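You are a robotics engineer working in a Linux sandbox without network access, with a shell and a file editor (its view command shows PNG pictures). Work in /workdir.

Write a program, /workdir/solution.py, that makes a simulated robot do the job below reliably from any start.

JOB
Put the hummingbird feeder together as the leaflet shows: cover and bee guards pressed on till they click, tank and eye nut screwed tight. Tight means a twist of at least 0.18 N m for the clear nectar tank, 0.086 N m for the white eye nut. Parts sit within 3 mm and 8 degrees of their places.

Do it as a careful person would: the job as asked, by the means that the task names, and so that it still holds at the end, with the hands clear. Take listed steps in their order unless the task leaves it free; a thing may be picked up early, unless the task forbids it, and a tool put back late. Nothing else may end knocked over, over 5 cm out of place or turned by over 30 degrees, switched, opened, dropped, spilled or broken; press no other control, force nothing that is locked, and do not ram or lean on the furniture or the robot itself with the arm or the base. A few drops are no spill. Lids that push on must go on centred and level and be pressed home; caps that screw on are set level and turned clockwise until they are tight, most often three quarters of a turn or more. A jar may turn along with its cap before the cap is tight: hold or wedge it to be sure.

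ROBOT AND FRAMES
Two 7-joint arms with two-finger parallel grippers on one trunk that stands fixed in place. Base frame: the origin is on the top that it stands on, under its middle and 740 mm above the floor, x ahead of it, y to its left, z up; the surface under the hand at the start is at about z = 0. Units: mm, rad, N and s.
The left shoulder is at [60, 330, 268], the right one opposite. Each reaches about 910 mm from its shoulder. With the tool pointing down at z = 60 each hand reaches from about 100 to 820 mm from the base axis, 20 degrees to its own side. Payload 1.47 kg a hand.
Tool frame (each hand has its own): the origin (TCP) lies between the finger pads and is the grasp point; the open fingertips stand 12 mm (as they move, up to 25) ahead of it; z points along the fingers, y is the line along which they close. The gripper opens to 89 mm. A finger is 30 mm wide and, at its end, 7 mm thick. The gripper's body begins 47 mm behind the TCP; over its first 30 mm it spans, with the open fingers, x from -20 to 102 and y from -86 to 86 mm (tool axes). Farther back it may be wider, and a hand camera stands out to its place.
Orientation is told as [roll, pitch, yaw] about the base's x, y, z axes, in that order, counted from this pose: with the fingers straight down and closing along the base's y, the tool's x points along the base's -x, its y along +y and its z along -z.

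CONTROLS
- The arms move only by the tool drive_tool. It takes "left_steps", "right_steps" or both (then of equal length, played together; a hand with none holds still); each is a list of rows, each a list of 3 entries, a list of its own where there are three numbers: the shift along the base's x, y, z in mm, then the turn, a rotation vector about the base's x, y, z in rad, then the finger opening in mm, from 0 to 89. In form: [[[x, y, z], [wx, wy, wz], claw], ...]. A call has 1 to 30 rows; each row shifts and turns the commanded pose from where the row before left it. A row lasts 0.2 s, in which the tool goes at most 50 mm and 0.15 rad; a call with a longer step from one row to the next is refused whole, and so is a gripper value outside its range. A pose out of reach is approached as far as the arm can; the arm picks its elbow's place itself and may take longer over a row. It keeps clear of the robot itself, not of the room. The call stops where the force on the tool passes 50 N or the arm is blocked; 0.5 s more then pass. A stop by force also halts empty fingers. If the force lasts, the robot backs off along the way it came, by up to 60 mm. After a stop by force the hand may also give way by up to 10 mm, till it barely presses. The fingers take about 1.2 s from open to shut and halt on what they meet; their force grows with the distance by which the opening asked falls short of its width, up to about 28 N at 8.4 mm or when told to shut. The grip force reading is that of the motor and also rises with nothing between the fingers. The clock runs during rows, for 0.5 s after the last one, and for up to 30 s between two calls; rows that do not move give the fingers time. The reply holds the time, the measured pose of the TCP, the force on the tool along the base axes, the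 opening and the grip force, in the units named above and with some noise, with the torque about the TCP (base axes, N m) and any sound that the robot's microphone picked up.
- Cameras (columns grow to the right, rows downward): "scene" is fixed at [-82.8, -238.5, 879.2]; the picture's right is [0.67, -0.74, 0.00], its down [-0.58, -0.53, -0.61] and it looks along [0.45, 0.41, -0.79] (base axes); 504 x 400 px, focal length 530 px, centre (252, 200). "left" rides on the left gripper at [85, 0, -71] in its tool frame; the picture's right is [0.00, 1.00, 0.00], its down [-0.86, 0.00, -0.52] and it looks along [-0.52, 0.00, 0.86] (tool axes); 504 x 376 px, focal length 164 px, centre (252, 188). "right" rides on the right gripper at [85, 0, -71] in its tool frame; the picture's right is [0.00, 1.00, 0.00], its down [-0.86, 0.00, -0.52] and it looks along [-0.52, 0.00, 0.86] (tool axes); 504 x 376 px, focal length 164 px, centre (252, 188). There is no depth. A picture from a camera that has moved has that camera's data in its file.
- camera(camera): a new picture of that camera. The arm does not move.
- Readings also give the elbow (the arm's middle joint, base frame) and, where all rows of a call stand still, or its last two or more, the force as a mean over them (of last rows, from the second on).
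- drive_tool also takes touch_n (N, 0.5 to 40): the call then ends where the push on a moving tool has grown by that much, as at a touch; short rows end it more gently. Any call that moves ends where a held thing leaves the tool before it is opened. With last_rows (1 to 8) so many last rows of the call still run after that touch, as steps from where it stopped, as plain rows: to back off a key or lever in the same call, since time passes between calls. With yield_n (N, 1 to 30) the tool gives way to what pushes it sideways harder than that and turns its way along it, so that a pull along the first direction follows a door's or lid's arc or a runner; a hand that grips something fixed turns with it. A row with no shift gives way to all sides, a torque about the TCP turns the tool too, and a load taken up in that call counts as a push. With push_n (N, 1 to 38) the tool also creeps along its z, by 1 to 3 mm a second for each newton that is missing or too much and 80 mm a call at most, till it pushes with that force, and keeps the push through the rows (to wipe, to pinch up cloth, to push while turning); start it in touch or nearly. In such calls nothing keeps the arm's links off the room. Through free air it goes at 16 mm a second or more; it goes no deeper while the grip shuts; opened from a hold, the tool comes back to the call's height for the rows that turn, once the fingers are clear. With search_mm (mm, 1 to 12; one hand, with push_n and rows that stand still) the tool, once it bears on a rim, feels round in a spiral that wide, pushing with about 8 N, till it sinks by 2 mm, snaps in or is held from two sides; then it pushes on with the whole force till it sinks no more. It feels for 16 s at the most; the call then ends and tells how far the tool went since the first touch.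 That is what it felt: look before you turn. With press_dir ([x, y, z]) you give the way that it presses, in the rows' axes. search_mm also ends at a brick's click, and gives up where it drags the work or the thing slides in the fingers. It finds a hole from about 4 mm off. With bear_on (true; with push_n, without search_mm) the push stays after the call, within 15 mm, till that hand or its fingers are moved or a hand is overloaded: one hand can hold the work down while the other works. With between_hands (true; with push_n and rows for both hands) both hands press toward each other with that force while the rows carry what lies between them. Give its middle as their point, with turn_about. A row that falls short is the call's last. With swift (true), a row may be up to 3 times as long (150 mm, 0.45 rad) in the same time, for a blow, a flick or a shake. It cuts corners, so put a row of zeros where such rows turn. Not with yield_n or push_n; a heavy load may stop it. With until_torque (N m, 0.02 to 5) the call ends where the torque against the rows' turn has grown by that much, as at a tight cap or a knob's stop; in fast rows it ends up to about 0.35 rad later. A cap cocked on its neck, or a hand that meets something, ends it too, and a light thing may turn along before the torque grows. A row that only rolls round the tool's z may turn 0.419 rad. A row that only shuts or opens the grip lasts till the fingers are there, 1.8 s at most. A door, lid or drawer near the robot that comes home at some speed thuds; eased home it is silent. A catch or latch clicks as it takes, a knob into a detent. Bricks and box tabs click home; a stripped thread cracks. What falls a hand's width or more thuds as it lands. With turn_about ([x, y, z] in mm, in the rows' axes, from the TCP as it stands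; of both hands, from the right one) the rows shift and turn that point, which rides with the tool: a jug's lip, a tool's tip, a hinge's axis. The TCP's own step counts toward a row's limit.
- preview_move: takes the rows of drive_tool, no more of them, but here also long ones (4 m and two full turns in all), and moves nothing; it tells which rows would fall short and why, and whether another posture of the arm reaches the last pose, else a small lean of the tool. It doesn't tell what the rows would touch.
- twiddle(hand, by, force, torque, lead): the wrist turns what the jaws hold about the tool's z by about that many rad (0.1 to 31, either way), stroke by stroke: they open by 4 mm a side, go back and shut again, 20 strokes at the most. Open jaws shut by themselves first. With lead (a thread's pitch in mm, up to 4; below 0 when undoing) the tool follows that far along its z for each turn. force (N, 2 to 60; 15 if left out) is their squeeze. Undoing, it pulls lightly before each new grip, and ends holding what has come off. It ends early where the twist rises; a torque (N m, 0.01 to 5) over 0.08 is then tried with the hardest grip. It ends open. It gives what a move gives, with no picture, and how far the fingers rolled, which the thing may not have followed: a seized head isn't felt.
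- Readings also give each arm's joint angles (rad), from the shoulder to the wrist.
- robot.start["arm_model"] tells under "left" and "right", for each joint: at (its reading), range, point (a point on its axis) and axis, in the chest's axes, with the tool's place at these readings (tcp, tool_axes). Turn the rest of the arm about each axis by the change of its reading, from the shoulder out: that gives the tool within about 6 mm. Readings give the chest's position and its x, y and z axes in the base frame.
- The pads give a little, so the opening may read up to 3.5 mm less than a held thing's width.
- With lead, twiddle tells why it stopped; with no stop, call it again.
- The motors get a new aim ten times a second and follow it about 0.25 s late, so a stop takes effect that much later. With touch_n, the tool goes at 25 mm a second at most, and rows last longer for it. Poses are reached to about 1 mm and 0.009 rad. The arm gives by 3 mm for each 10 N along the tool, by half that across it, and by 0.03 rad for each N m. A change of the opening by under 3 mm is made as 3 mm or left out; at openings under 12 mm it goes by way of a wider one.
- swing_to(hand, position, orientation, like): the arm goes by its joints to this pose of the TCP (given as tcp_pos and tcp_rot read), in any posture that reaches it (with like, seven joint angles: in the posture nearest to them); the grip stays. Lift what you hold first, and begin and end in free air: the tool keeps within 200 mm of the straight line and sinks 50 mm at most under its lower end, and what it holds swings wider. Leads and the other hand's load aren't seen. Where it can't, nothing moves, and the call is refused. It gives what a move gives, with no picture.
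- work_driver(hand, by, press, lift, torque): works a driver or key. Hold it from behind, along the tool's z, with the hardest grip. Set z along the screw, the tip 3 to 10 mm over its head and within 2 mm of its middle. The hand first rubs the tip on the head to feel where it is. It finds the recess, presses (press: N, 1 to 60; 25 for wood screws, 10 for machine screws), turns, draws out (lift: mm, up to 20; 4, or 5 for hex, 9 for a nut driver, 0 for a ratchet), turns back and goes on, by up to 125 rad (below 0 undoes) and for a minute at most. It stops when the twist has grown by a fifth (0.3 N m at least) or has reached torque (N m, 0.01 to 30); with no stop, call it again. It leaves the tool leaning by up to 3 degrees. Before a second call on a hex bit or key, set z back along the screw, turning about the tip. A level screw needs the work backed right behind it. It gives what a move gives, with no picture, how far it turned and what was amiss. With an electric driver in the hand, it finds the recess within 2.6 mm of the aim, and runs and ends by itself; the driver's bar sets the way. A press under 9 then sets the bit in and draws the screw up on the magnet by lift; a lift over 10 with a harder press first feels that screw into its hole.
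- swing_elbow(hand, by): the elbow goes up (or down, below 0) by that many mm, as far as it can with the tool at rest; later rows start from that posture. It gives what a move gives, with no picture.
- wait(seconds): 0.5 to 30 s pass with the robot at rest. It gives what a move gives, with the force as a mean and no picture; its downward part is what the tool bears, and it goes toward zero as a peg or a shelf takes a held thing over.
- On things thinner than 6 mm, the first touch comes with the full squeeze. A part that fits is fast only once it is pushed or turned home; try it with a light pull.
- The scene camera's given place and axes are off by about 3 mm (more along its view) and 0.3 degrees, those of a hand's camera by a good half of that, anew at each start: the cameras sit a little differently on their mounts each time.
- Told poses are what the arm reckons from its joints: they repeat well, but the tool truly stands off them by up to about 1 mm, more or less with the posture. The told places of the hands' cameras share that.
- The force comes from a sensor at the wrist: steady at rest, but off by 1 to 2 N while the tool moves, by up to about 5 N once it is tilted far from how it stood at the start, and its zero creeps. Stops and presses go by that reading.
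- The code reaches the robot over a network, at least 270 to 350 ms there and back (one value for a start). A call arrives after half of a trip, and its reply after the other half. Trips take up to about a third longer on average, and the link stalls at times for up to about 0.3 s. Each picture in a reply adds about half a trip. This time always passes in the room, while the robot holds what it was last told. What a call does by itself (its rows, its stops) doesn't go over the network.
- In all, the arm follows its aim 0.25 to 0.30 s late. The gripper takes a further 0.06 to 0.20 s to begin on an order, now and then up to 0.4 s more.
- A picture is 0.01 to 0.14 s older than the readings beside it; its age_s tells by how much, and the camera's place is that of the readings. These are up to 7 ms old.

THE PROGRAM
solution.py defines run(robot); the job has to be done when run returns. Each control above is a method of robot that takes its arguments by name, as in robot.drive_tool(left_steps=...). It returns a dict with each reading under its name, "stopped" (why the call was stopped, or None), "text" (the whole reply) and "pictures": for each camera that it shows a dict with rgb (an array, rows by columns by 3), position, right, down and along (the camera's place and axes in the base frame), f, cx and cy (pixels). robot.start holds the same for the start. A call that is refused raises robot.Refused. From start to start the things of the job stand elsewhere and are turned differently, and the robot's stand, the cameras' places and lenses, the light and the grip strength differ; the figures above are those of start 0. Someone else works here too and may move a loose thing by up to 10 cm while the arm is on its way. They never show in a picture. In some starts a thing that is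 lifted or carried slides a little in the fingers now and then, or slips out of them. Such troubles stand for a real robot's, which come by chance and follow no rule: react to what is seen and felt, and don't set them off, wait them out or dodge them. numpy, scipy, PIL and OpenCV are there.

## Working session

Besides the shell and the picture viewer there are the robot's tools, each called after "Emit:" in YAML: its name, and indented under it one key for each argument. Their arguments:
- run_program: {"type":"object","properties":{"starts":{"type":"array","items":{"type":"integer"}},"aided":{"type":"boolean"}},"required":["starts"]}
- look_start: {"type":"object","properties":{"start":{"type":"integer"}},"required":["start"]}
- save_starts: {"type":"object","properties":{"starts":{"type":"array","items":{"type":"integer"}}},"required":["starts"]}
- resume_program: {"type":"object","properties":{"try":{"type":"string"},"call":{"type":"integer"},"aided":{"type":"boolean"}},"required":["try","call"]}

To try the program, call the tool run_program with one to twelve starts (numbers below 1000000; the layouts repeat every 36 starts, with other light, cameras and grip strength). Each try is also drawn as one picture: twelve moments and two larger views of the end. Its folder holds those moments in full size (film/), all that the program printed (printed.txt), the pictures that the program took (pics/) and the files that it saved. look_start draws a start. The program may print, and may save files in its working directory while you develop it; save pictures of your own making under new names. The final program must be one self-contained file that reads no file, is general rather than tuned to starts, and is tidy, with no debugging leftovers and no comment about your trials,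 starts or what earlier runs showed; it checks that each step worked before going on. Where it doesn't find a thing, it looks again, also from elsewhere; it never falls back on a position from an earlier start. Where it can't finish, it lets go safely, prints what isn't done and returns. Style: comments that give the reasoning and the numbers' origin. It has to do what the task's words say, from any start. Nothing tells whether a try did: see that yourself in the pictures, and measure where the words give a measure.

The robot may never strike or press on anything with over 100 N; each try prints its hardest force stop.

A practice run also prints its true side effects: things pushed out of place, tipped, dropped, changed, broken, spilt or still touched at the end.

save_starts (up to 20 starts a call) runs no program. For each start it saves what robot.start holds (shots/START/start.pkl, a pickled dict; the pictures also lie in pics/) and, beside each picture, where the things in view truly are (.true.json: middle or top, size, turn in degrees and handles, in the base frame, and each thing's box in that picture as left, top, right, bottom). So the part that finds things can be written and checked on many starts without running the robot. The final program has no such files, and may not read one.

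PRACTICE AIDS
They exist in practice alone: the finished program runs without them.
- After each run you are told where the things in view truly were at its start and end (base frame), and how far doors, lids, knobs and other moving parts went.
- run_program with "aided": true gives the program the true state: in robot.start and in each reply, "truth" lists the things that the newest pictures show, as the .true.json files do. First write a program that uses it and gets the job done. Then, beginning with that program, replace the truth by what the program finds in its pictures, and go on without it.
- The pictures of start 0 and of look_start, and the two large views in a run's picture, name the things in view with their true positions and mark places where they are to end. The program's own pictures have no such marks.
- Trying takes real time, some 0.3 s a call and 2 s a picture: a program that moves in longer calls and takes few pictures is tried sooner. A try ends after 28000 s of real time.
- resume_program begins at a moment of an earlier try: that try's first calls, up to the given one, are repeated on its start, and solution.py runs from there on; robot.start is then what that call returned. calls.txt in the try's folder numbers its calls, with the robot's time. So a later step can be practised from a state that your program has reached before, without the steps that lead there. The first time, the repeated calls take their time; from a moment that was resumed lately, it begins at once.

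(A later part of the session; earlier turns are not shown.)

```bash
cd /workdir && cat src/80_job*
```

```text
# ======================================================================================
# The job
# ======================================================================================

class Step:
    """One picture of the leaflet. seats: the part's poses on the cover. entry, lean: see Seat.
    proud: a part that first bears higher than this over its seat has missed the hole.
    clicks: it has to be pressed home. torque (N m), push (N): how it is screwed tight."""

    def __init__(self, kind, seats, entry, proud=3.5, lean=25 * DEG, clicks=False, torque=0.0, push=0.0):
        self.kind, self.seats, self.entry, self.proud, self.lean = kind, seats, entry, proud, lean
        self.clicks, self.torque, self.push = clicks, torque, push


def four_seats(radius, z):
    return [spin(EZ, k * PI / 2) @ pose((radius, 0, z)) for k in range(4)]


# Heights are those at which the parts came to rest. The torques are 1.5 times those asked for.
# The feeder turns on the table at about 16 mm times the push, which sets the pushes.
STEPS = [Step(COVER, [np.eye(4)], 10, 6, clicks=True),
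         Step(PERCH, four_seats(SOCKET_AT, DECK), 13, lean=32 * DEG),
         Step(FLOWER, four_seats(TUBE_AT, DECK), 20),
         Step(GUARD, four_seats(TUBE_AT, DECK + 11.2), 9, 3.5, clicks=True),
         Step(TANK, [pose(DECK * EZ)], 20, 12.5, torque=0.27, push=20),
         Step(HAT, [pose((DECK + TANK_TOP - 14) * EZ)], 61),
         Step(MOAT, [pose((DECK + TANK_TOP + 16) * EZ)], 33),
         Step(NUT, [pose((DECK + TANK_TOP + 38) * EZ)], 12, 9, torque=0.14, push=12)]

# The finished feeder's outline from above, perches included.
FOOTPRINT = np.concatenate([COVER.cloud] + [apply(S, PERCH.cloud) for S in STEPS[1].seats])[:, :2]
FOOTPRINT = FOOTPRINT[np.linalg.norm(FOOTPRINT, axis=1) > 64]
FOOTPRINT = FOOTPRINT[np.unique(np.round(FOOTPRINT / 3), axis=0, return_index=True)[1]]


def beside_feeder(thing, X):
    """How far, seen from above, a thing lies from the finished feeder with its cover at X."""
    cloud = apply(inv(X) @ thing.X, thing.kind.cloud)[:, :2]
    cloud = cloud[np.linalg.norm(cloud, axis=1) < 150]
    return float(np.linalg.norm(cloud[:, None] - FOOTPRINT, axis=2).min()) if len(cloud) else FAR


class Builder(Watcher):
    """Puts the feeder together."""

    def __init__(self, robot):
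        super().__init__(robot)
        self.barred = []        # tool poses at which a grip has failed
        self.yaw = 0.0          # that the cover is to get
        self.tries = 0          # since the last part was fitted

    # ---- What to do next -------------------------------------------------------------

    def base(self):
        """The basin, with or without its cover."""
        return self.feeder or self.find(BASIN)[0]

    def cover_pose(self):
        if self.feeder is not None:
            return self.feeder.X
        return pose(self.base().X[:3, 3] + COVER_SEAT * EZ, rot(EZ * self.yaw))

    def find(self, kind):
        """The loose parts of a kind, the best seen first; looks the table over if none is known."""
        for turn in (0.0, 0.35, -0.35):
            if self.scene.loose(kind):
                break
            self.survey(turn)
        if not self.scene.loose(kind):
            raise Trouble(f"no {kind.name} is to be found")
        return sorted(self.scene.loose(kind), key=lambda t: -t.rating)

    def free_seats(self, step):
        if step.kind is COVER:
            return [] if self.feeder else step.seats
        taken = [t.seat for t in self.feeder_parts() if t.kind is step.kind]
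        return [S for S in step.seats if all(norm((S - T)[:3, 3]) > 10 for T in taken)]

    def seats(self, step):
        X = self.cover_pose()
        return [Seat(step.kind, X @ S, step.entry, step.lean, step.torque > 0) for S in self.free_seats(step)]

    def strain(self, hand, points):
        """By how much places lie outside the ring in which an arm works most freely."""
        radius = np.linalg.norm((points - self.rig.arms[hand].shoulder)[..., :2], axis=-1)
        return np.maximum(np.abs(radius - 450) - 100, 0)

    def fitters(self):
        """The hand that reaches the feeder best, and the other if it does nearly as well."""
        strains = {hand: self.strain(hand, self.base().middle) for hand in HANDS}
        hands = sorted(HANDS, key=strains.get)
        return hands[:1 + int(strains[hands[1]] < strains[hands[0]] + 50)]

    def spots(self, kind, hand, count=3):
        """Free places on the table that this hand reaches, as does a hand that reaches the feeder."""
        scene, feeder = self.scene, self.base().middle
        x, y = (a.ravel() for a in np.meshgrid(np.arange(100, 800, 20.0), np.arange(-800, 800, 20.0)))
        places = np.c_[x, y, 0 * x]
        size = kind.radius if kind is not TANK else 30
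        free = np.linalg.norm(places - feeder * (1, 1, 0), axis=1) - 130
        for thing in scene.things:
            free = np.minimum(free, box_distances(thing.kind.box, apply(inv(thing.X), places))[0])

        for foot in [arm.shoulder * (1, 1, 0) for arm in self.rig.arms.values()] + [np.zeros(3)]:
            free = np.minimum(free, np.linalg.norm(places - foot, axis=1) - 200)
        strain = self.strain(hand, places) + self.strain(self.fitters()[0], places)
        cost = np.maximum(size + 90 - free, 0) + 0.5 * strain + 0.05 * np.linalg.norm(places - feeder, axis=1)
        out = []
        for k in np.argsort(cost):
            if len(out) == count:
                break
            if (free[k] > size + 15 and scene.on_table(places[k], size + 70)
                    and all(norm(places[k] - p) > 70 for p in out)):
                out.append(places[k])
        return out

    def plan(self, thing, goals_for, hands=HANDS):
        """The cheapest plan of either hand; goals_for(hand) gives the goals."""
        best = None
        for hand in hands:
            goals = goals_for(hand)
            plan = goals and Planner(self.room(hand, thing), hand, thing.kind).plan(thing.X, goals, self.barred)
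            if plan:
                plan.cost += 0.2 * (hand in self.aside) + 0.3 * (hand not in self.calibrated)
                best = plan if best is None or plan.cost < best.cost else best
        return best

    def plan_aside(self, thing, hands=HANDS):
        """A plan to a free place, lying as it is best fitted from, or else a step toward that."""
        kind = thing.kind
        now = kind.lie_of(thing.X)[0]
        lies = sorted(range(len(kind.lies)), key=lambda k: (k > 0, k == now, -kind.lies[k] @ kind.lies[0]))
        for k in lies:
            plan = self.plan(thing, lambda h: [Spot(kind, kind.lies[k], xy) for xy in self.spots(kind, h)], hands)
            if plan:
                return plan
        return None

    def plan_for(self, thing, step):
        """Straight to a seat, unless that is awkward and setting the part down first is not."""
        direct = step and self.plan(thing, lambda hand: self.seats(step), self.fitters())
        if direct and direct.cost < 3 + self.tries:
            return direct
        aside = self.plan_aside(thing)
        return aside if not direct or (aside and aside.cost + 1 < direct.cost) else direct

    # ---- Taking and letting go -------------------------------------------------------

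    def fetch(self, kind, step, among=None):
        """Takes a part of that kind, for the step's seats if it can be, else for a free place."""
        thing, looked = None, None
        for _ in range(8):
            things = [thing] if thing in self.scene.things else among or self.find(kind)
            if kind.count > 1:      # those nearest to the feeder would be in the way later
                things = sorted(things, key=lambda t: norm(t.middle - self.base().middle))
            plans = ((t, self.plan_for(t, step)) for t in things[:kind.count])
            thing, plan = next(((t, p) for t, p in plans if p), (things[0], None))
            self.note("plan", kind.name, thing.X, plan)
            if plan is None:
                if thing.range < CLOSE and looked is not None:
                    break
                self.look_round(thing.middle)
                looked = (None, thing.middle)
            elif isinstance(plan.goal, Seat) and plan.hand not in self.calibrated:
                self.calibrate(plan.hand, self.base())
            elif looked is not None and looked[0] == plan.hand and norm(looked[1] - thing.middle) < 25:
                self.take(thing, plan)
                return plan
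            else:
                looked = (plan.hand, thing.middle)
                if not self.inspect(plan.hand, thing, plan.pick) and among:
                    return None
        raise Trouble(f"there is no way to take the {kind.name}")

    def stand_off(self, kind, G, width):
        """How far back along its fingers the hand is free of a part that it holds at G."""
        nearest = apply(inv(G), kind.hull)[:, 2].min()
        return float(np.clip(tip_z(open_for(width)) - nearest + 6, 12, 45))

    def take(self, thing, plan):
        rig, hand, kind = self.rig, plan.hand, thing.kind
        rig.fingers(hand, open_for(plan.width))
        before = backed(plan.pick, self.stand_off(kind, plan.G, plan.width))
        if not self.visit(hand, before) or not rig.in_reach(hand, rig.rows(hand, [plan.pick])):
            self.barred.append(plan.pick)
            raise Trouble(f"the {hand} hand can't get at the {kind.name}")
        rig.settle_at(hand, before)
        thing.range = np.inf        # from here on it may have been disturbed
        stopped = rig.drive(hand, [plan.pick], mm=4, touch_n=5)
        if not stopped:
            rig.settle_at(hand, plan.pick, 0.6)
            rig.fingers(hand, 0)
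        if stopped or not -4 < rig.opening(hand) - plan.width < 2:
            self.barred.append(plan.pick)
            rig.fingers(hand, open_for(plan.width))
            rig.drive(hand, [before])
            raise Trouble(f"the grip on the {kind.name} failed")
        # The pads centre the part and square it up; what is left of the hand's error stays.
        off = (inv(plan.pick) @ rig.tool(hand))[:3, 3]
        self.load = Load(hand, kind, plan.G @ pose(off * (1, 0, 1)), plan.width)
        self.scene.things.remove(thing)
        self.move(hand, [shifted(rig.tool(hand), 30 * EZ)], mm=15)

    def let_go(self):
        """Opens the fingers a little and draws them back; gives the part as it was left."""
        rig, load, self.load = self.rig, self.load, None
        thing = Thing(load.kind, rig.tool(load.hand) @ inv(load.G))
        self.scene.things.append(thing)
        rig.fingers(load.hand, open_for(load.width))
        back = backed(rig.tool(load.hand), self.stand_off(load.kind, load.G, load.width))
        rig.drive(load.hand, [back], mm=15)
        return thing

    def lower(self, T, below, force):
        """Sinks till it bears with that force, at most so far below pose T."""
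        rig, hand = self.rig, self.load.hand
        at = rig.tool(hand)
        stopped = rig.drive(hand, [shifted(at, (T[2, 3] - below - at[2, 3]) * EZ)], mm=1.5, touch_n=force)
        if stopped and "force on the tool changed" not in stopped:
            raise Trouble(f"setting the {self.load.kind.name} down was stopped ({stopped})")

    def bring_over(self, T, height):
        above = shifted(T, height * EZ)
        self.travel(self.load.hand, above)
        self.rig.settle_at(self.load.hand, above)

    def rest_for(self, goals, like):
        """The best pose for the load at one of the goals; of equals, the one most like a pose."""
        load = self.load
        planner = Planner(self.room(load.hand), load.hand, load.kind, 0.0)
        rests = [planner.best_rest(goal, load.G, load.width, like=like) + (goal,) for goal in goals]
        cost, rest, goal = min(rests, key=lambda r: r[0], default=(np.inf, None, None))
        return rest, goal

    def put_down(self, plan=None):
        load, kind = self.load, self.load.kind
        for _ in range(3):
            if plan is None:
                d = kind.lies[max(range(len(kind.lies)), key=lambda k: (k == 0) - Spot(kind, kind.lies[k], (0, 0)).lean(load.G))]
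                rest, goal = self.rest_for([Spot(kind, d, xy) for xy in self.spots(kind, load.hand, 6)], None)
            else:
                rest, goal, plan = plan.rest, plan.goal, None
            if rest is None:
                break
            near, T = apply(rest, kind.middle), rest @ load.G
            pictures = self.look(load.hand, near * (1, 1, 0), 20, T[2, 3] + 60, T)
            self.scene.update(pictures, near, 150)
            rest, goal = self.rest_for([goal], rest)
            if rest is not None and self.room(load.hand).gap(rest, kind.box) > 5:
                drop = apply(rest, kind.hull)[:, 2].min()
                self.bring_over(rest @ load.G, 10)
                self.lower(rest @ load.G, 0 if drop > 0.2 else 5, 3)
                return self.let_go()
        raise Trouble(f"there is no place for the {kind.name}")

    # ---- Fitting ---------------------------------------------------------------------

    def measure_base(self, hand, like, height):
        """Looks at the feeder from that TCP height, and follows it if it has been moved."""
        for _ in range(3):
            base = self.base()
            mark = self.landmark() or base
            near = mark.middle
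            pictures = self.look(hand, near, mark.kind.radius, height - near[2], like, self.feeder_parts() + [base])
            if self.feeder is None:
                self.scene.update(pictures, near, 200, base)
                found = bool(self.scene.loose(BASIN))
            else:
                found = self.measure_feeder(pictures)
            if found and norm((self.base().middle - near)[:2]) < 25:
                return pictures
        raise Trouble("the feeder is not to be found")

    def fit_on(self, step, plan):
        """Takes the load to its seat and makes it fast; where it won't go in, puts it down."""
        rig, load, hand, rest = self.rig, self.load, plan.hand, plan.rest
        for _ in range(3):
            before, T = self.cover_pose(), rest @ load.G
            self.measure_base(hand, T, T[2, 3] + step.entry + 35)
            rest, seat = self.rest_for(self.seats(step), self.cover_pose() @ inv(before) @ rest)
            if rest is None or (load.slid and step.torque):
                break
            T = rest @ load.G
            self.bring_over(T, step.entry + 6)
            rig.sounds.clear()
            if self.slide_in(step, T) and (not step.torque or self.screw(step)):
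                if step.clicks:
                    self.press(hand, 30 if step.kind is GUARD else 48)
                thing = self.let_go()
                if step.kind is GUARD and not self.clicked():
                    self.press_on_top(hand, thing)
                if step.clicks and not self.clicked():
                    raise Trouble(f"the {step.kind.name} did not click")
                self.check_seat(hand, step, thing, inv(self.cover_pose()) @ rest)
                return
            self.move(hand, [shifted(rig.tool(hand), (T[2, 3] + step.entry + 10 - rig.tool(hand)[2, 3]) * EZ)], mm=5)
            if load.slid:
                break
        self.put_down()

    def slide_in(self, step, T):
        """Lowers the load into its seat, feeling for the hole if it bears on the rim."""
        rig, hand = self.rig, self.load.hand

        def is_in():
            return rig.tool(hand)[2, 3] - T[2, 3] <= step.proud or (step.clicks and self.clicked())

        self.lower(T, 8, 7)
        self.note("touch", step.kind.name, (rig.tool(hand) - T)[:3, 3])
        if not is_in():
            rig.stand(hand, 3, push_n=9, search_mm=3, press_dir=[0, 0, -1])
            if not is_in():     # it may have found the hole and be jammed in it
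                rig.drive(hand, [shifted(rig.tool(hand), 4 * EZ)])
                self.lower(T, 8, 7)
            self.note("after search", (rig.tool(hand) - T)[:3, 3])
        return is_in()

    def clicked(self):
        return any("snap" in sound or "click" in sound for sound in self.rig.sounds)

    def press(self, hand, most):
        """Pushes harder and harder till the click is heard. Past the 38 N that push_n goes to,
        each mm that the arm is told to sink adds 2.2 N."""
        rig, start = self.rig, self.rig.tool(hand)[:3, 3]
        for push in (15, 22, 30, 38, 42, 45, 48):
            if self.clicked() or push > most:
                break
            # Under load the arm creeps outward and would drag the feeder; the rows hold it back.
            force = rig.read(hand, "contact_force")
            back = np.clip(start - rig.tool(hand)[:3, 3] + 0.15 * force, -2, 2) * (1, 1, 0)
            if push <= 38:
                rig.play(hand, rig.slide(hand, back, 5), push_n=push, press_dir=[0, 0, -1])
            else:
                rig.play(hand, rig.slide(hand, back - min(max(push - force[2], 0) / 2.2, 2.5) * EZ, 2) + rig.still(hand, 2))
            self.note("press", push, rig.tool(hand)[:3, 3] - start, rig.read(hand, "contact_force"), rig.sounds)

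    def press_on_top(self, hand, guard):
        """The pads can't push as hard as the shut fingertips can."""
        rig, at = self.rig, self.rig.tool(hand)
        top = apply(guard.X, (0, 0, 15.6))
        T = turned(at, align(at[:3, 2], -EZ), at[:3, 3])
        T[:3, 3] = top + (tip_z(0) + 12) * EZ
        self.rise(hand, T[2, 3])
        rig.fingers(hand, 0)
        rig.drive(hand, [T])
        rig.settle_at(hand, T)
        rig.drive(hand, [shifted(T, -20 * EZ)], mm=1.5, touch_n=3)
        self.press(hand, 48)
        rig.play(hand, rig.slide(hand, 35 * EZ, 4))

    def screw(self, step):
        """Turns the load clockwise till it is tight. If it jams at once it is cocked: it is turned
        back, and False is given."""
        rig, hand = self.rig, self.load.hand

        def roll():
            return rig.arms[hand].polar(rig.tool(hand), rig.joints(hand))[3]

        def turn(angle, row, **options):
            count = math.ceil(abs(angle) / row)
            before = roll()
            stopped = rig.play(hand, [[[0, 0, 0], [0, 0, -angle / count], 0]] * count, **options)
            self.note("turn", before - roll(), rig.tool(hand)[2, 3], rig.read(hand, "contact_force"), stopped and stopped[-60:])
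            return before - roll()

        zero, twist, total, push = rig.twist(hand), 0.0, 0.0, step.push
        for _ in range(40):
            if roll() < -2.1:
                zero = self.regrip()
            if twist < 0.4 * step.torque:
                # With so light a push the feeder turns along before the thread can come to harm.
                total += turn(roll() + 2.6, 0.1, push_n=8, until_torque=0.4 * step.torque)
            elif total < 2.0:
                turn(-total - 0.3, 0.1)
                return False
            else:
                total += turn(0.06, 0.02, push_n=push)
                push = min(push + 2, 36)
            twist = rig.twist(hand) - zero
            self.note("twist", twist, total)
            if not self.holds() or total > 40:
                break
            if twist > step.torque and total >= 2.0:
                return True
        self.let_go()
        raise Trouble(f"the {step.kind.name} did not get tight")

    def regrip(self):
        """Lets go, winds the wrist back and grips again; gives the torque sensor's zero."""
        rig, load, hand = self.rig, self.load, self.load.hand
        at, angle = rig.tool(hand), PI if load.kind.fold else 1.45 * PI
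        # The fingers have to clear the nut's eye, and the palm the tank's stem.
        rig.fingers(hand, open_for(max(load.width, 32)))
        again = turned(at, angle * EZ, at[:3, 3])
        rig.drive(hand, [shifted(turned(at, a * EZ, at[:3, 3]), 8 * EZ) for a in (0, angle / 2, angle)], rad=0.4)
        rig.drive(hand, [shifted(again, EZ)])
        rig.settle_at(hand, shifted(again, EZ))
        zero = rig.twist(hand)
        rig.fingers(hand, 0)
        return zero

    def check_seat(self, hand, step, thing, place):
        """Looks whether the part sits where it should; if not, it counts as loose again."""
        scene, kind = self.scene, step.kind
        if kind is COVER:
            scene.things.remove(self.base())
            thing.kind, thing.X, self.feeder = BOWL, upright(thing.X, COVER_SEAT), thing
        else:
            thing.seat, thing.X = place, self.feeder.X @ place
        top = max(apply(t.X, t.kind.hull)[:, 2].max() for t in self.feeder_parts())
        pictures = self.measure_base(hand, self.rig.tool(hand), top + 55)
        if kind is not COVER:
            others = [t for t in scene.things if t is not thing]
            X, found = fit(kind, thing.X, pictures, (2, 2, 4, 0.1, 0.1, 0.2), (4, 2, 1.5), others=others)
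            self.note("seated", kind.name, (X - thing.X)[:3, 3], kind.turn_between(X, thing.X) / DEG, found)
        self.tries, self.barred = 0, []

    def make_room(self):
        """Turns the cover so that the feeder keeps clear of all else, and moves the parts that
        would still end up under it."""
        for _ in range(6):
            base = self.base()
            things = [t for t in self.scene.things if t is not base and t.kind is not COVER]

            def gaps(yaw):
                X = pose(base.X[:3, 3], rot(EZ * yaw))
                return np.array([beside_feeder(t, X) for t in things])

            weights = np.array([1 if t.kind in PARTS else 3 for t in things])
            self.yaw = min(np.arange(0, 90, 5) * DEG, key=lambda yaw: weights @ np.maximum(25 - gaps(yaw), 0) ** 2)
            close = [t for t, gap in zip(things, gaps(self.yaw)) if gap < 10 and t.kind in PARTS]
            if not close:
                return
            plan = self.fetch(close[0].kind, None, close[:1])
            if plan:
                self.put_down(plan)

    def advance(self, step):
        """One try at bringing one part of the step nearer to its seat."""
        self.find(TANK) if TANK in self.scene.missing() else None
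        if step.kind is COVER:
            self.make_room()
        plan = self.fetch(step.kind, step)
        if isinstance(plan.goal, Seat):
            self.fit_on(step, plan)
        else:
            self.put_down(plan)

    def recover(self):
        """After trouble: frees the hands, and looks for a part that has fallen."""
        rig, load = self.rig, self.load
        if load is not None and not self.holds():
            self.load = None
            near = rig.tool(load.hand)[:3, 3]
            self.rise(load.hand, near[2] + 40)
            self.look_round(near)
        elif load is not None:
            self.rise(load.hand, rig.tool(load.hand)[2, 3] + 25)
            self.put_down()

    def next_step(self):
        return next((step for step in STEPS if self.free_seats(step)), None)

    def prepare(self):
        self.find_leaflet()
        self.get_ready()
        self.survey()

    def build(self):
        while self.next_step() and self.tries < 8:
            self.tries += 1
            try:
                self.recover()
                self.advance(self.next_step())
            except Trouble as trouble:
                print(f"Trouble: {trouble}.")
        for hand in HANDS:
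            self.step_aside(hand)
```

```bash
cd /workdir && cat src/10_geom.py src/20_parts.py
```

```text
import copy
import itertools
import math
import re

import cv2
import numpy as np
from scipy.spatial import ConvexHull
from scipy.spatial.transform import Rotation

# ======================================================================================
# Geometry. A pose is a 4 x 4 matrix; lengths are in mm and angles in rad.
# ======================================================================================

PI = math.pi
DEG = PI / 180
EX, EY, EZ = np.eye(3)
DOWN = np.diag([-1.0, 1.0, -1.0])       # the tool's axes at roll = pitch = yaw = 0


def norm(v):
    return float(np.linalg.norm(v))


def unit(v):
    v = np.asarray(v, float)
    return v / max(norm(v), 1e-12)


def rot(w):
    """The matrix of the rotation vector w (Rodrigues' formula)."""
    x, y, z = (float(c) for c in w)
    a = math.sqrt(x * x + y * y + z * z)
    if a < 1e-12:
        return np.eye(3)
    k = np.array([[0, -z, y], [z, 0, -x], [-y, x, 0]]) / a
    return np.eye(3) + math.sin(a) * k + (1 - math.cos(a)) * k @ k


def rotvec(R):
    return Rotation.from_matrix(R[:3, :3]).as_rotvec()


def pose(p=(0, 0, 0), R=None):
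    T = np.eye(4)
    T[:3, 3] = p
    if R is not None:
        T[:3, :3] = R
    return T


def spin(axis, angle):
    return pose(R=rot(np.asarray(axis, float) * angle))


def inv(T):
    return pose(-T[:3, :3].T @ T[:3, 3], T[:3, :3].T)


def apply(T, points):
    return np.asarray(points, float) @ T[:3, :3].T + T[:3, 3]


def shifted(T, by):
    return pose(T[:3, 3] + by, T[:3, :3])


def turned(T, w, about):
    """T turned by the rotation vector w about a point."""
    R = rot(w)
    return pose(about + R @ (T[:3, 3] - about), R @ T[:3, :3])


def angle_between(a, b):
    return math.acos(max(-1.0, min(1.0, float(np.dot(unit(a), unit(b))))))


def align(a, b):
    """The shortest rotation vector that takes direction a to direction b."""
    axis = np.cross(a, b)
    if norm(axis) < 1e-9:
        axis = np.cross(a, EY if abs(unit(a)[1]) < 0.9 else EX)
    return unit(axis) * angle_between(a, b)


def wrap(a):
    return (a + PI) % (2 * PI) - PI


def heading(v):
    return math.atan2(v[1], v[0])


def level(a):
    """The level unit vector with heading a."""
    return np.array([math.cos(a), math.sin(a), 0.0])


def upright(X, z):
    """Pose X set level at height z."""
    return pose((X[0, 3], X[1, 3], z), rot(EZ * heading(X[:3, 0])))


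def down(yaw):
    return rot(EZ * yaw) @ DOWN


# Every solid is a closed loft: an array (rings, corners, 3), each ring joined to the next.

def lathe(profile, corners):
    """The solid swept about z by a counter-clockwise outline of (radius, z) points."""
    a = np.arange(corners) * 2 * PI / corners
    grow = 1 + (PI / corners) ** 2 / 3      # makes the polygon's mean radius the true one
    return np.array([np.c_[max(r, 0.01) * grow * np.cos(a), max(r, 0.01) * grow * np.sin(a),
                           np.full(corners, z)] for r, z in profile])


def prism(outline, z0, z1):
    """The solid over a convex counter-clockwise outline of (x, y) points."""
    outline = np.asarray(outline, float)
    core = outline.mean(0) + 1e-3 * (outline - outline.mean(0))
    return np.array([np.c_[ring, np.full(len(ring), z)]
                     for ring, z in ((core, z0), (outline, z0), (outline, z1), (core, z1))])


def rectangle(x0, x1, y0, y1):
    return np.array([(x1, y0), (x1, y1), (x0, y1), (x0, y0)], float)


def box(x0, x1, y0, y1, z0, z1):
    return prism(rectangle(x0, x1, y0, y1), z0, z1)


def square_lathe(profile):
    """As lathe, with a square section; the profile holds (half width, z)."""
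    return np.array([np.c_[rectangle(-1, 1, -1, 1) * max(r, 0.01), np.full(4, z)]
                     for r, z in profile])


class Mesh:
    """The four-cornered faces of some solids, and the edges between them."""

    def __init__(self, solids):
        quads, ends, sides = [], [], []
        for s in solids:
            ahead, beside = np.roll(s, -1, 0), np.roll(s, -1, 1)
            index = sum(map(len, quads)) + np.arange(s[..., 0].size).reshape(s.shape[:2])
            quads.append(np.stack([s, beside, np.roll(ahead, -1, 1), ahead], 2).reshape(-1, 4, 3))
            # Each edge runs counter-clockwise round the first of its two faces.
            ends += [np.stack(e, 2).reshape(-1, 2, 3) for e in ((s, beside), (ahead, s))]
            sides += [np.stack([index, np.roll(index, 1, k)], 2).reshape(-1, 2) for k in (0, 1)]
        self.quads, ends, sides = (np.concatenate(x) for x in (quads, ends, sides))
        q = self.quads
        cross = np.cross(q[:, 2] - q[:, 0], q[:, 3] - q[:, 1])
        self.areas = np.linalg.norm(cross, axis=1) / 2
        self.normals = cross / np.maximum(2 * self.areas, 1e-12)[:, None]
        # The hair-thin rings that close a solid at its axis are no edges.
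        width = np.linalg.norm(q[:, 1] - q[:, 0], axis=1) + np.linalg.norm(q[:, 2] - q[:, 3], axis=1)
        self.real = width > 0.3
        keep = self.real[sides].all(1)
        self.ends, self.sides = ends[keep], sides[keep]
        self.sharp = (self.normals[self.sides[:, 0]] * self.normals[self.sides[:, 1]]).sum(1) < 0.5
        self.corners = np.unique(q.reshape(-1, 3).round(2), axis=0)

    def cloud(self, spacing):
        """Points all over the surface, about that far apart."""
        out = []
        for q in self.quads[self.real]:
            nu = 1 + math.ceil(max(norm(q[1] - q[0]), norm(q[2] - q[3])) / spacing)
            nv = 1 + math.ceil(max(norm(q[3] - q[0]), norm(q[2] - q[1])) / spacing)
            u, v = np.linspace(0, 1, nu)[:, None, None], np.linspace(0, 1, nv)[None, :, None]
            out.append(((q[0] * (1 - u) + q[1] * u) * (1 - v)
                        + (q[3] * (1 - u) + q[2] * u) * v).reshape(-1, 3))
        out = np.concatenate(out)
        return out[np.unique(np.round(out / spacing), axis=0, return_index=True)[1]]

    def depth(self, eye, rays):
        """For each ray from the eye, the multiple of it that meets the mesh first (inf: none)."""
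        q = self.quads - eye
        reach = (self.normals * q[:, 0]).sum(1)
        front = (reach < 0) & self.real
        q, reach = q[front], reach[front]
        if not len(q) or not len(rays):
            return np.full(len(rays), np.inf)
        walls = np.cross(q, np.roll(q, -1, 1)).astype(np.float32)
        r32 = rays.astype(np.float32)
        inside = r32 @ walls[:, 0].T <= 0
        for k in (1, 2, 3):
            inside &= r32 @ walls[:, k].T <= 0
        i, j = np.nonzero(inside)
        t = reach[j] / np.minimum((rays[i] * self.normals[front][j]).sum(1), -1e-9)
        out = np.full(len(rays), np.inf)
        np.minimum.at(out, i, t)
        return out


# ======================================================================================
# The parts. Their dimensions come from fitting these shapes to close-up pictures.
# A part's z axis points up as it sits in the finished feeder.
# ======================================================================================

class Kind:
    """One kind of thing: its shape, how it can lie and where it can be gripped.

    fold: the order of its symmetry about z (0: round). lies: for each way it can lie, the
    direction in it that then points down; the first is the one it is best fitted from. grips:
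    (middle, closing axis, width, how far the face reaches beyond its middle, cost), without their
    symmetric twins. creases: whether its inner edges are crisp enough to be measured.
    """

    def __init__(self, name, colour, solids, fold, weight_at, lies, grips=(), count=1,
                 creases=True):
        self.name, self.colour, self.fold, self.count = name, colour, fold, count
        self.solids, self.mesh, self.creases = solids, Mesh(solids), creases
        self.weight_at = np.array(weight_at, float)
        corners = self.mesh.corners
        self.hull = corners[ConvexHull(corners).vertices]
        self.middle = (corners.min(0) + corners.max(0)) / 2
        if fold != 1:
            self.middle[:2] = 0
        self.radius = float(np.linalg.norm(corners - self.middle, axis=1).max())
        self.cell = self.radius / (12 if self.radius < 40 else 22)      # of its outline templates
        self.fine = self.mesh.cloud(0.7 * self.cell)
        self.cloud = self.mesh.cloud(max(2.0, self.radius / 22))        # for collision checks
        self.lies = [unit(d) for d in lies]
        self.grips, self.falls = grips, {}
        self.box = np.c_[corners.min(0), corners.max(0)].reshape(1, 6)

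    def settle(self, d):
        """Set down with direction d lowest, it topples till its weight can sink no further."""
        d, step = unit(d), 0.04
        arms = self.hull - self.weight_at
        ring = np.arange(36) * PI / 18
        while step > 1e-3:
            u = unit(np.cross(d, EY if abs(d[1]) < 0.9 else EX))
            near = d * math.cos(step) + math.sin(step) * (np.outer(np.cos(ring), u)
                                                          + np.outer(np.sin(ring), np.cross(d, u)))
            heights = (arms @ near.T).max(0)
            if heights.min() < (arms @ d).max() - 1e-3:
                d = near[heights.argmin()]
            else:
                step /= 2
        return d

    def falls_to(self, d):
        """The index of the way of lying that it topples into from there (None: another)."""
        key = tuple(np.round(d, 2))
        if key not in self.falls:
            lie, off = self.lie_of(self.lying(self.settle(d), 0, (0, 0)))
            self.falls[key] = lie if off < 10 * DEG else None
        return self.falls[key]

    def lying(self, d, yaw, xy):
        """Its pose on the table with direction d pointing down and its middle over xy."""
        R = rot(EZ * yaw) @ rot(align(d, -EZ))
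        return pose(np.r_[np.asarray(xy)[:2] - (R @ self.middle)[:2], (self.hull @ d).max()], R)

    def spins(self, steps):
        """The turns about its own z that leave it looking the same."""
        n = self.fold or steps
        return [spin(EZ, 2 * PI * k / n) for k in range(n)]

    def turn_between(self, X, Y):
        """The angle by which two of its poses differ to the eye."""
        if self.fold == 0:
            return angle_between(X[:3, 2], Y[:3, 2])
        return min(norm(rotvec(inv(X) @ Y @ S)) for S in self.spins(1))

    def lie_of(self, X):
        """The index of the way of lying nearest to pose X, and the angle to it."""
        d = -X[2, :3]
        if self.fold == 0:
            errors = [abs(angle_between(d, EZ) - angle_between(e, EZ)) for e in self.lies]
        else:
            errors = [min(angle_between(d, S[:3, :3] @ e) for S in self.spins(1))
                      for e in self.lies]
        return int(np.argmin(errors)), min(errors)


def fourfold(*solids):
    return [apply(spin(EZ, k * PI / 2), s) for k in range(4) for s in solids]


def holed(outer, inner, z0, z1):
    return np.array([np.c_[ring, np.full(len(ring), z)]
                     for ring, z in ((inner, z0), (outer, z0), (outer, z1), (inner, z1))])


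def petal():
    a = np.arange(12) * PI / 6
    return prism(np.c_[11.8 + 5.4 * np.cos(a), 6.1 * np.sin(a)], 7.8, 10.4)


def holder_block():
    ring = np.array([level(PI / 4 + k * PI / 8)[:2] for k in range(16)])
    return holed(34 * ring / np.abs(ring).max(1)[:, None], 17 * ring, 0, 22)


DECK, COLLAR_TOP, TUBE_TOP = 12.0, 30.0, 31.0       # heights on the cover
TUBE_AT, SOCKET_AT = 46.0, 75.0                     # radii on the cover
COVER_SEAT = 16.0                                   # the cover's height once it has clicked
TANK_TOP, STEM_TOP = 122.0, 170.0                   # heights on the tank, from its mouth
UPRIGHT, UPTURNED, ON_SIDE = (0, 0, -1), (0, 0, 1), (1, 0, 0)

BASIN = Kind("basin", "red",
             [lathe([(0, 0), (59, 0), (61.4, 24), (59.2, 24), (56.8, 2.5), (0, 2.5)], 48)],
             0, (0, 0, 7), [UPRIGHT], [((0, 60, 20), EY, 4.0, 0, 0)])
COVER = Kind("cover", "red",
             [lathe([(0, 0), (65.6, 0), (65.6, DECK), (21, DECK), (21, COLLAR_TOP),
                     (17.1, COLLAR_TOP), (17.1, DECK), (0, DECK)], 48)]
             + fourfold(holed(rectangle(62, 83, -8, 8),
                              rectangle(SOCKET_AT - 3.6, SOCKET_AT + 3.6, -3.6, 3.6), 0, DECK + 0.1),
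                        lathe([(0, 9), (4.2, 9), (4.2, 28.5), (1.7, TUBE_TOP), (0, TUBE_TOP)], 12)
                        + TUBE_AT * EX),
             4, (0, 0, 11), [UPRIGHT], [((0, 0, 24), level(k * PI / 8), 42.0, 0, 0) for k in range(4)])
# The cover clicked onto the basin, in the cover's frame.
BOWL = Kind("covered basin", "red", COVER.solids + [BASIN.solids[0] - COVER_SEAT * EZ],
            4, (0, 0, 0), [UPRIGHT], COVER.grips)
PERCH = Kind("perch", "green",
             [box(-6.3, 6.3, -6.3, 6.3, 0, 13.6),
              square_lathe([(0, -11.6), (2.4, -11.6), (3.2, -10.8), (3.2, 1), (0, 1)]),
              box(5, 33, -2.45, 2.45, 0.3, 4.2),
              apply(pose((33, 0, 2.4), rot(EX * PI / 2)),
                    lathe([(0, -20), (2.6, -20), (2.6, 20), (0, 20)], 12))],
             1, (8.4, 0, 4),
             [(0.355, 0, -0.935), (0.3, 0, 0.954), (-0.35, 0.937, 0), (-0.35, -0.937, 0),
              (-0.32, 0.885, -0.34), (-0.32, -0.885, -0.34)],
             [((0, 0, 7.5), EY, 13.0, 3, 0), ((0, 0, 10), EX, 13.0, 2, 0.6),
              ((33, 14, 2.4), EX, 5.2, 0, 1.0), ((33, -14, 2.4), EX, 5.2, 0, 1.0)],
             count=4, creases=False)
# Five petals: one pad bears on a petal's tip, the other on the two petals opposite.
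FLOWER = Kind("flower", "white",
              [lathe([(4.7, 0), (8.1, 0), (8.1, 11.2), (4.7, 11.2)], 20)]
              + [apply(spin(EZ, k * 2 * PI / 5), petal()) for k in range(5)],
              5, (0, 0, 7.0), [UPRIGHT, UPTURNED],
              [((1, 0, 9), EX, 32.4, 0, 0), ((0, 0, 2), EX, 16.2, 1, 0.5)], count=4)
GUARD = Kind("bee guard", "yellow",
             [lathe([(0, 0), (7.9, 0), (7.9, 10.7), (6.3, 10.8), (5.3, 13.5), (1.5, 15.6),
                     (0, 15.6)], 20)],
             0, (0, 0, 6), [UPRIGHT, ON_SIDE], [((0, 0, 7), EY, 16.0, 1, 0)], count=4, creases=False)
TANK = Kind("tank", "white",
            [lathe([(0, 0), (15.8, 0), (15.8, 21.6), (26.8, 35.5), (26.8, 110), (25.2, 116),
                    (20.8, 120.4), (14.8, TANK_TOP), (4, TANK_TOP), (4, STEM_TOP - 1.5),
                    (2.5, STEM_TOP), (0, STEM_TOP)], 32)],
            0, (0, 0, 70), [UPRIGHT, ON_SIDE],
            [((0, 0, z), EY, 54.0, 0, abs(z - 70) / 100) for z in (70, 90, 108)], creases=False)
HAT = Kind("rain hat", "red",
           [lathe([(4.1, 14), (12, 14), (59, 0), (61.8, 0), (61.8, 2), (12, 17.1), (12, 30),
                   (4.1, 30)], 48)],
           0, (0, 0, 10), [UPRIGHT], [((0, 0, 27), EY, 24.0, 0, 0)])
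MOAT = Kind("ant moat", "green",
            [lathe([(4.25, 0), (20, 0), (23, 20), (21.2, 20), (18.5, 2.5), (8, 2.5), (8, 22),
                    (4.25, 22)], 32)],
            0, (0, 0, 8), [UPRIGHT, UPTURNED, (0.99, 0, -0.15)], [((0, 0, 18), EY, 46.0, 0, 0)])
NUT = Kind("eye nut", "white",
           [lathe([(3.9, 0), (11, 0), (11, 13.3), (9, 15.9), (0, 15.9), (0, 10), (3.9, 10)], 24),
            apply(pose((0, 0, 28), rot(EX * PI / 2)),
                  lathe([(8.5, -3.8), (12.8, -3.8), (14.4, -1.5), (14.4, 1.5), (12.8, 3.8),
                         (8.5, 3.8), (6.9, 1.5), (6.9, -1.5)], 24))],
           2, (0, 0, 17), [UPRIGHT, (0, 0.974, 0.225), (0.993, 0, -0.12)],
           [((0, 0, 36), EY, 7.6, 0, 0), ((0, 0, 28), EX, 29.0, 0.5, 0.3), ((0, 0, 7), EX, 22.0, 2, 0)])
PARTS = [BASIN, COVER, PERCH, FLOWER, GUARD, TANK, HAT, MOAT, NUT]

# The wooden holders and the leaflet are only in the way.
BLOCK = Kind("wooden block", "wood", [holder_block()], 4, (0, 0, 10), [UPRIGHT])
BAR = Kind("wooden bar", "wood", [box(-135, 135, -20, 20, 0, 18)], 2, (0, 0, 9), [UPRIGHT])
KINDS = PARTS + [BLOCK, BAR]
# An A3 sheet leaning back by 30 degrees; x points from its foot to its back.
LEAFLET_FACE = pose((0, 0, 4), rot(EY * 30 * DEG))
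LEAFLET = Kind("leaflet", "paper", [apply(LEAFLET_FACE, box(0, 3, -210, 210, 0, 298))],
               1, (75, 0, 130), [], creases=False)


class Thing:
    """One thing on the table. seat: its pose on the cover, once it has been fitted."""

    def __init__(self, kind, X):
        self.kind, self.X, self.seat = kind, X, None
        self.rating, self.range = 0.0, np.inf

    @property
    def middle(self):
        return apply(self.X, self.kind.middle)

    def distance(self, point):
        return float(np.linalg.norm(self.kind.cloud - apply(inv(self.X), point), axis=1).min())
```

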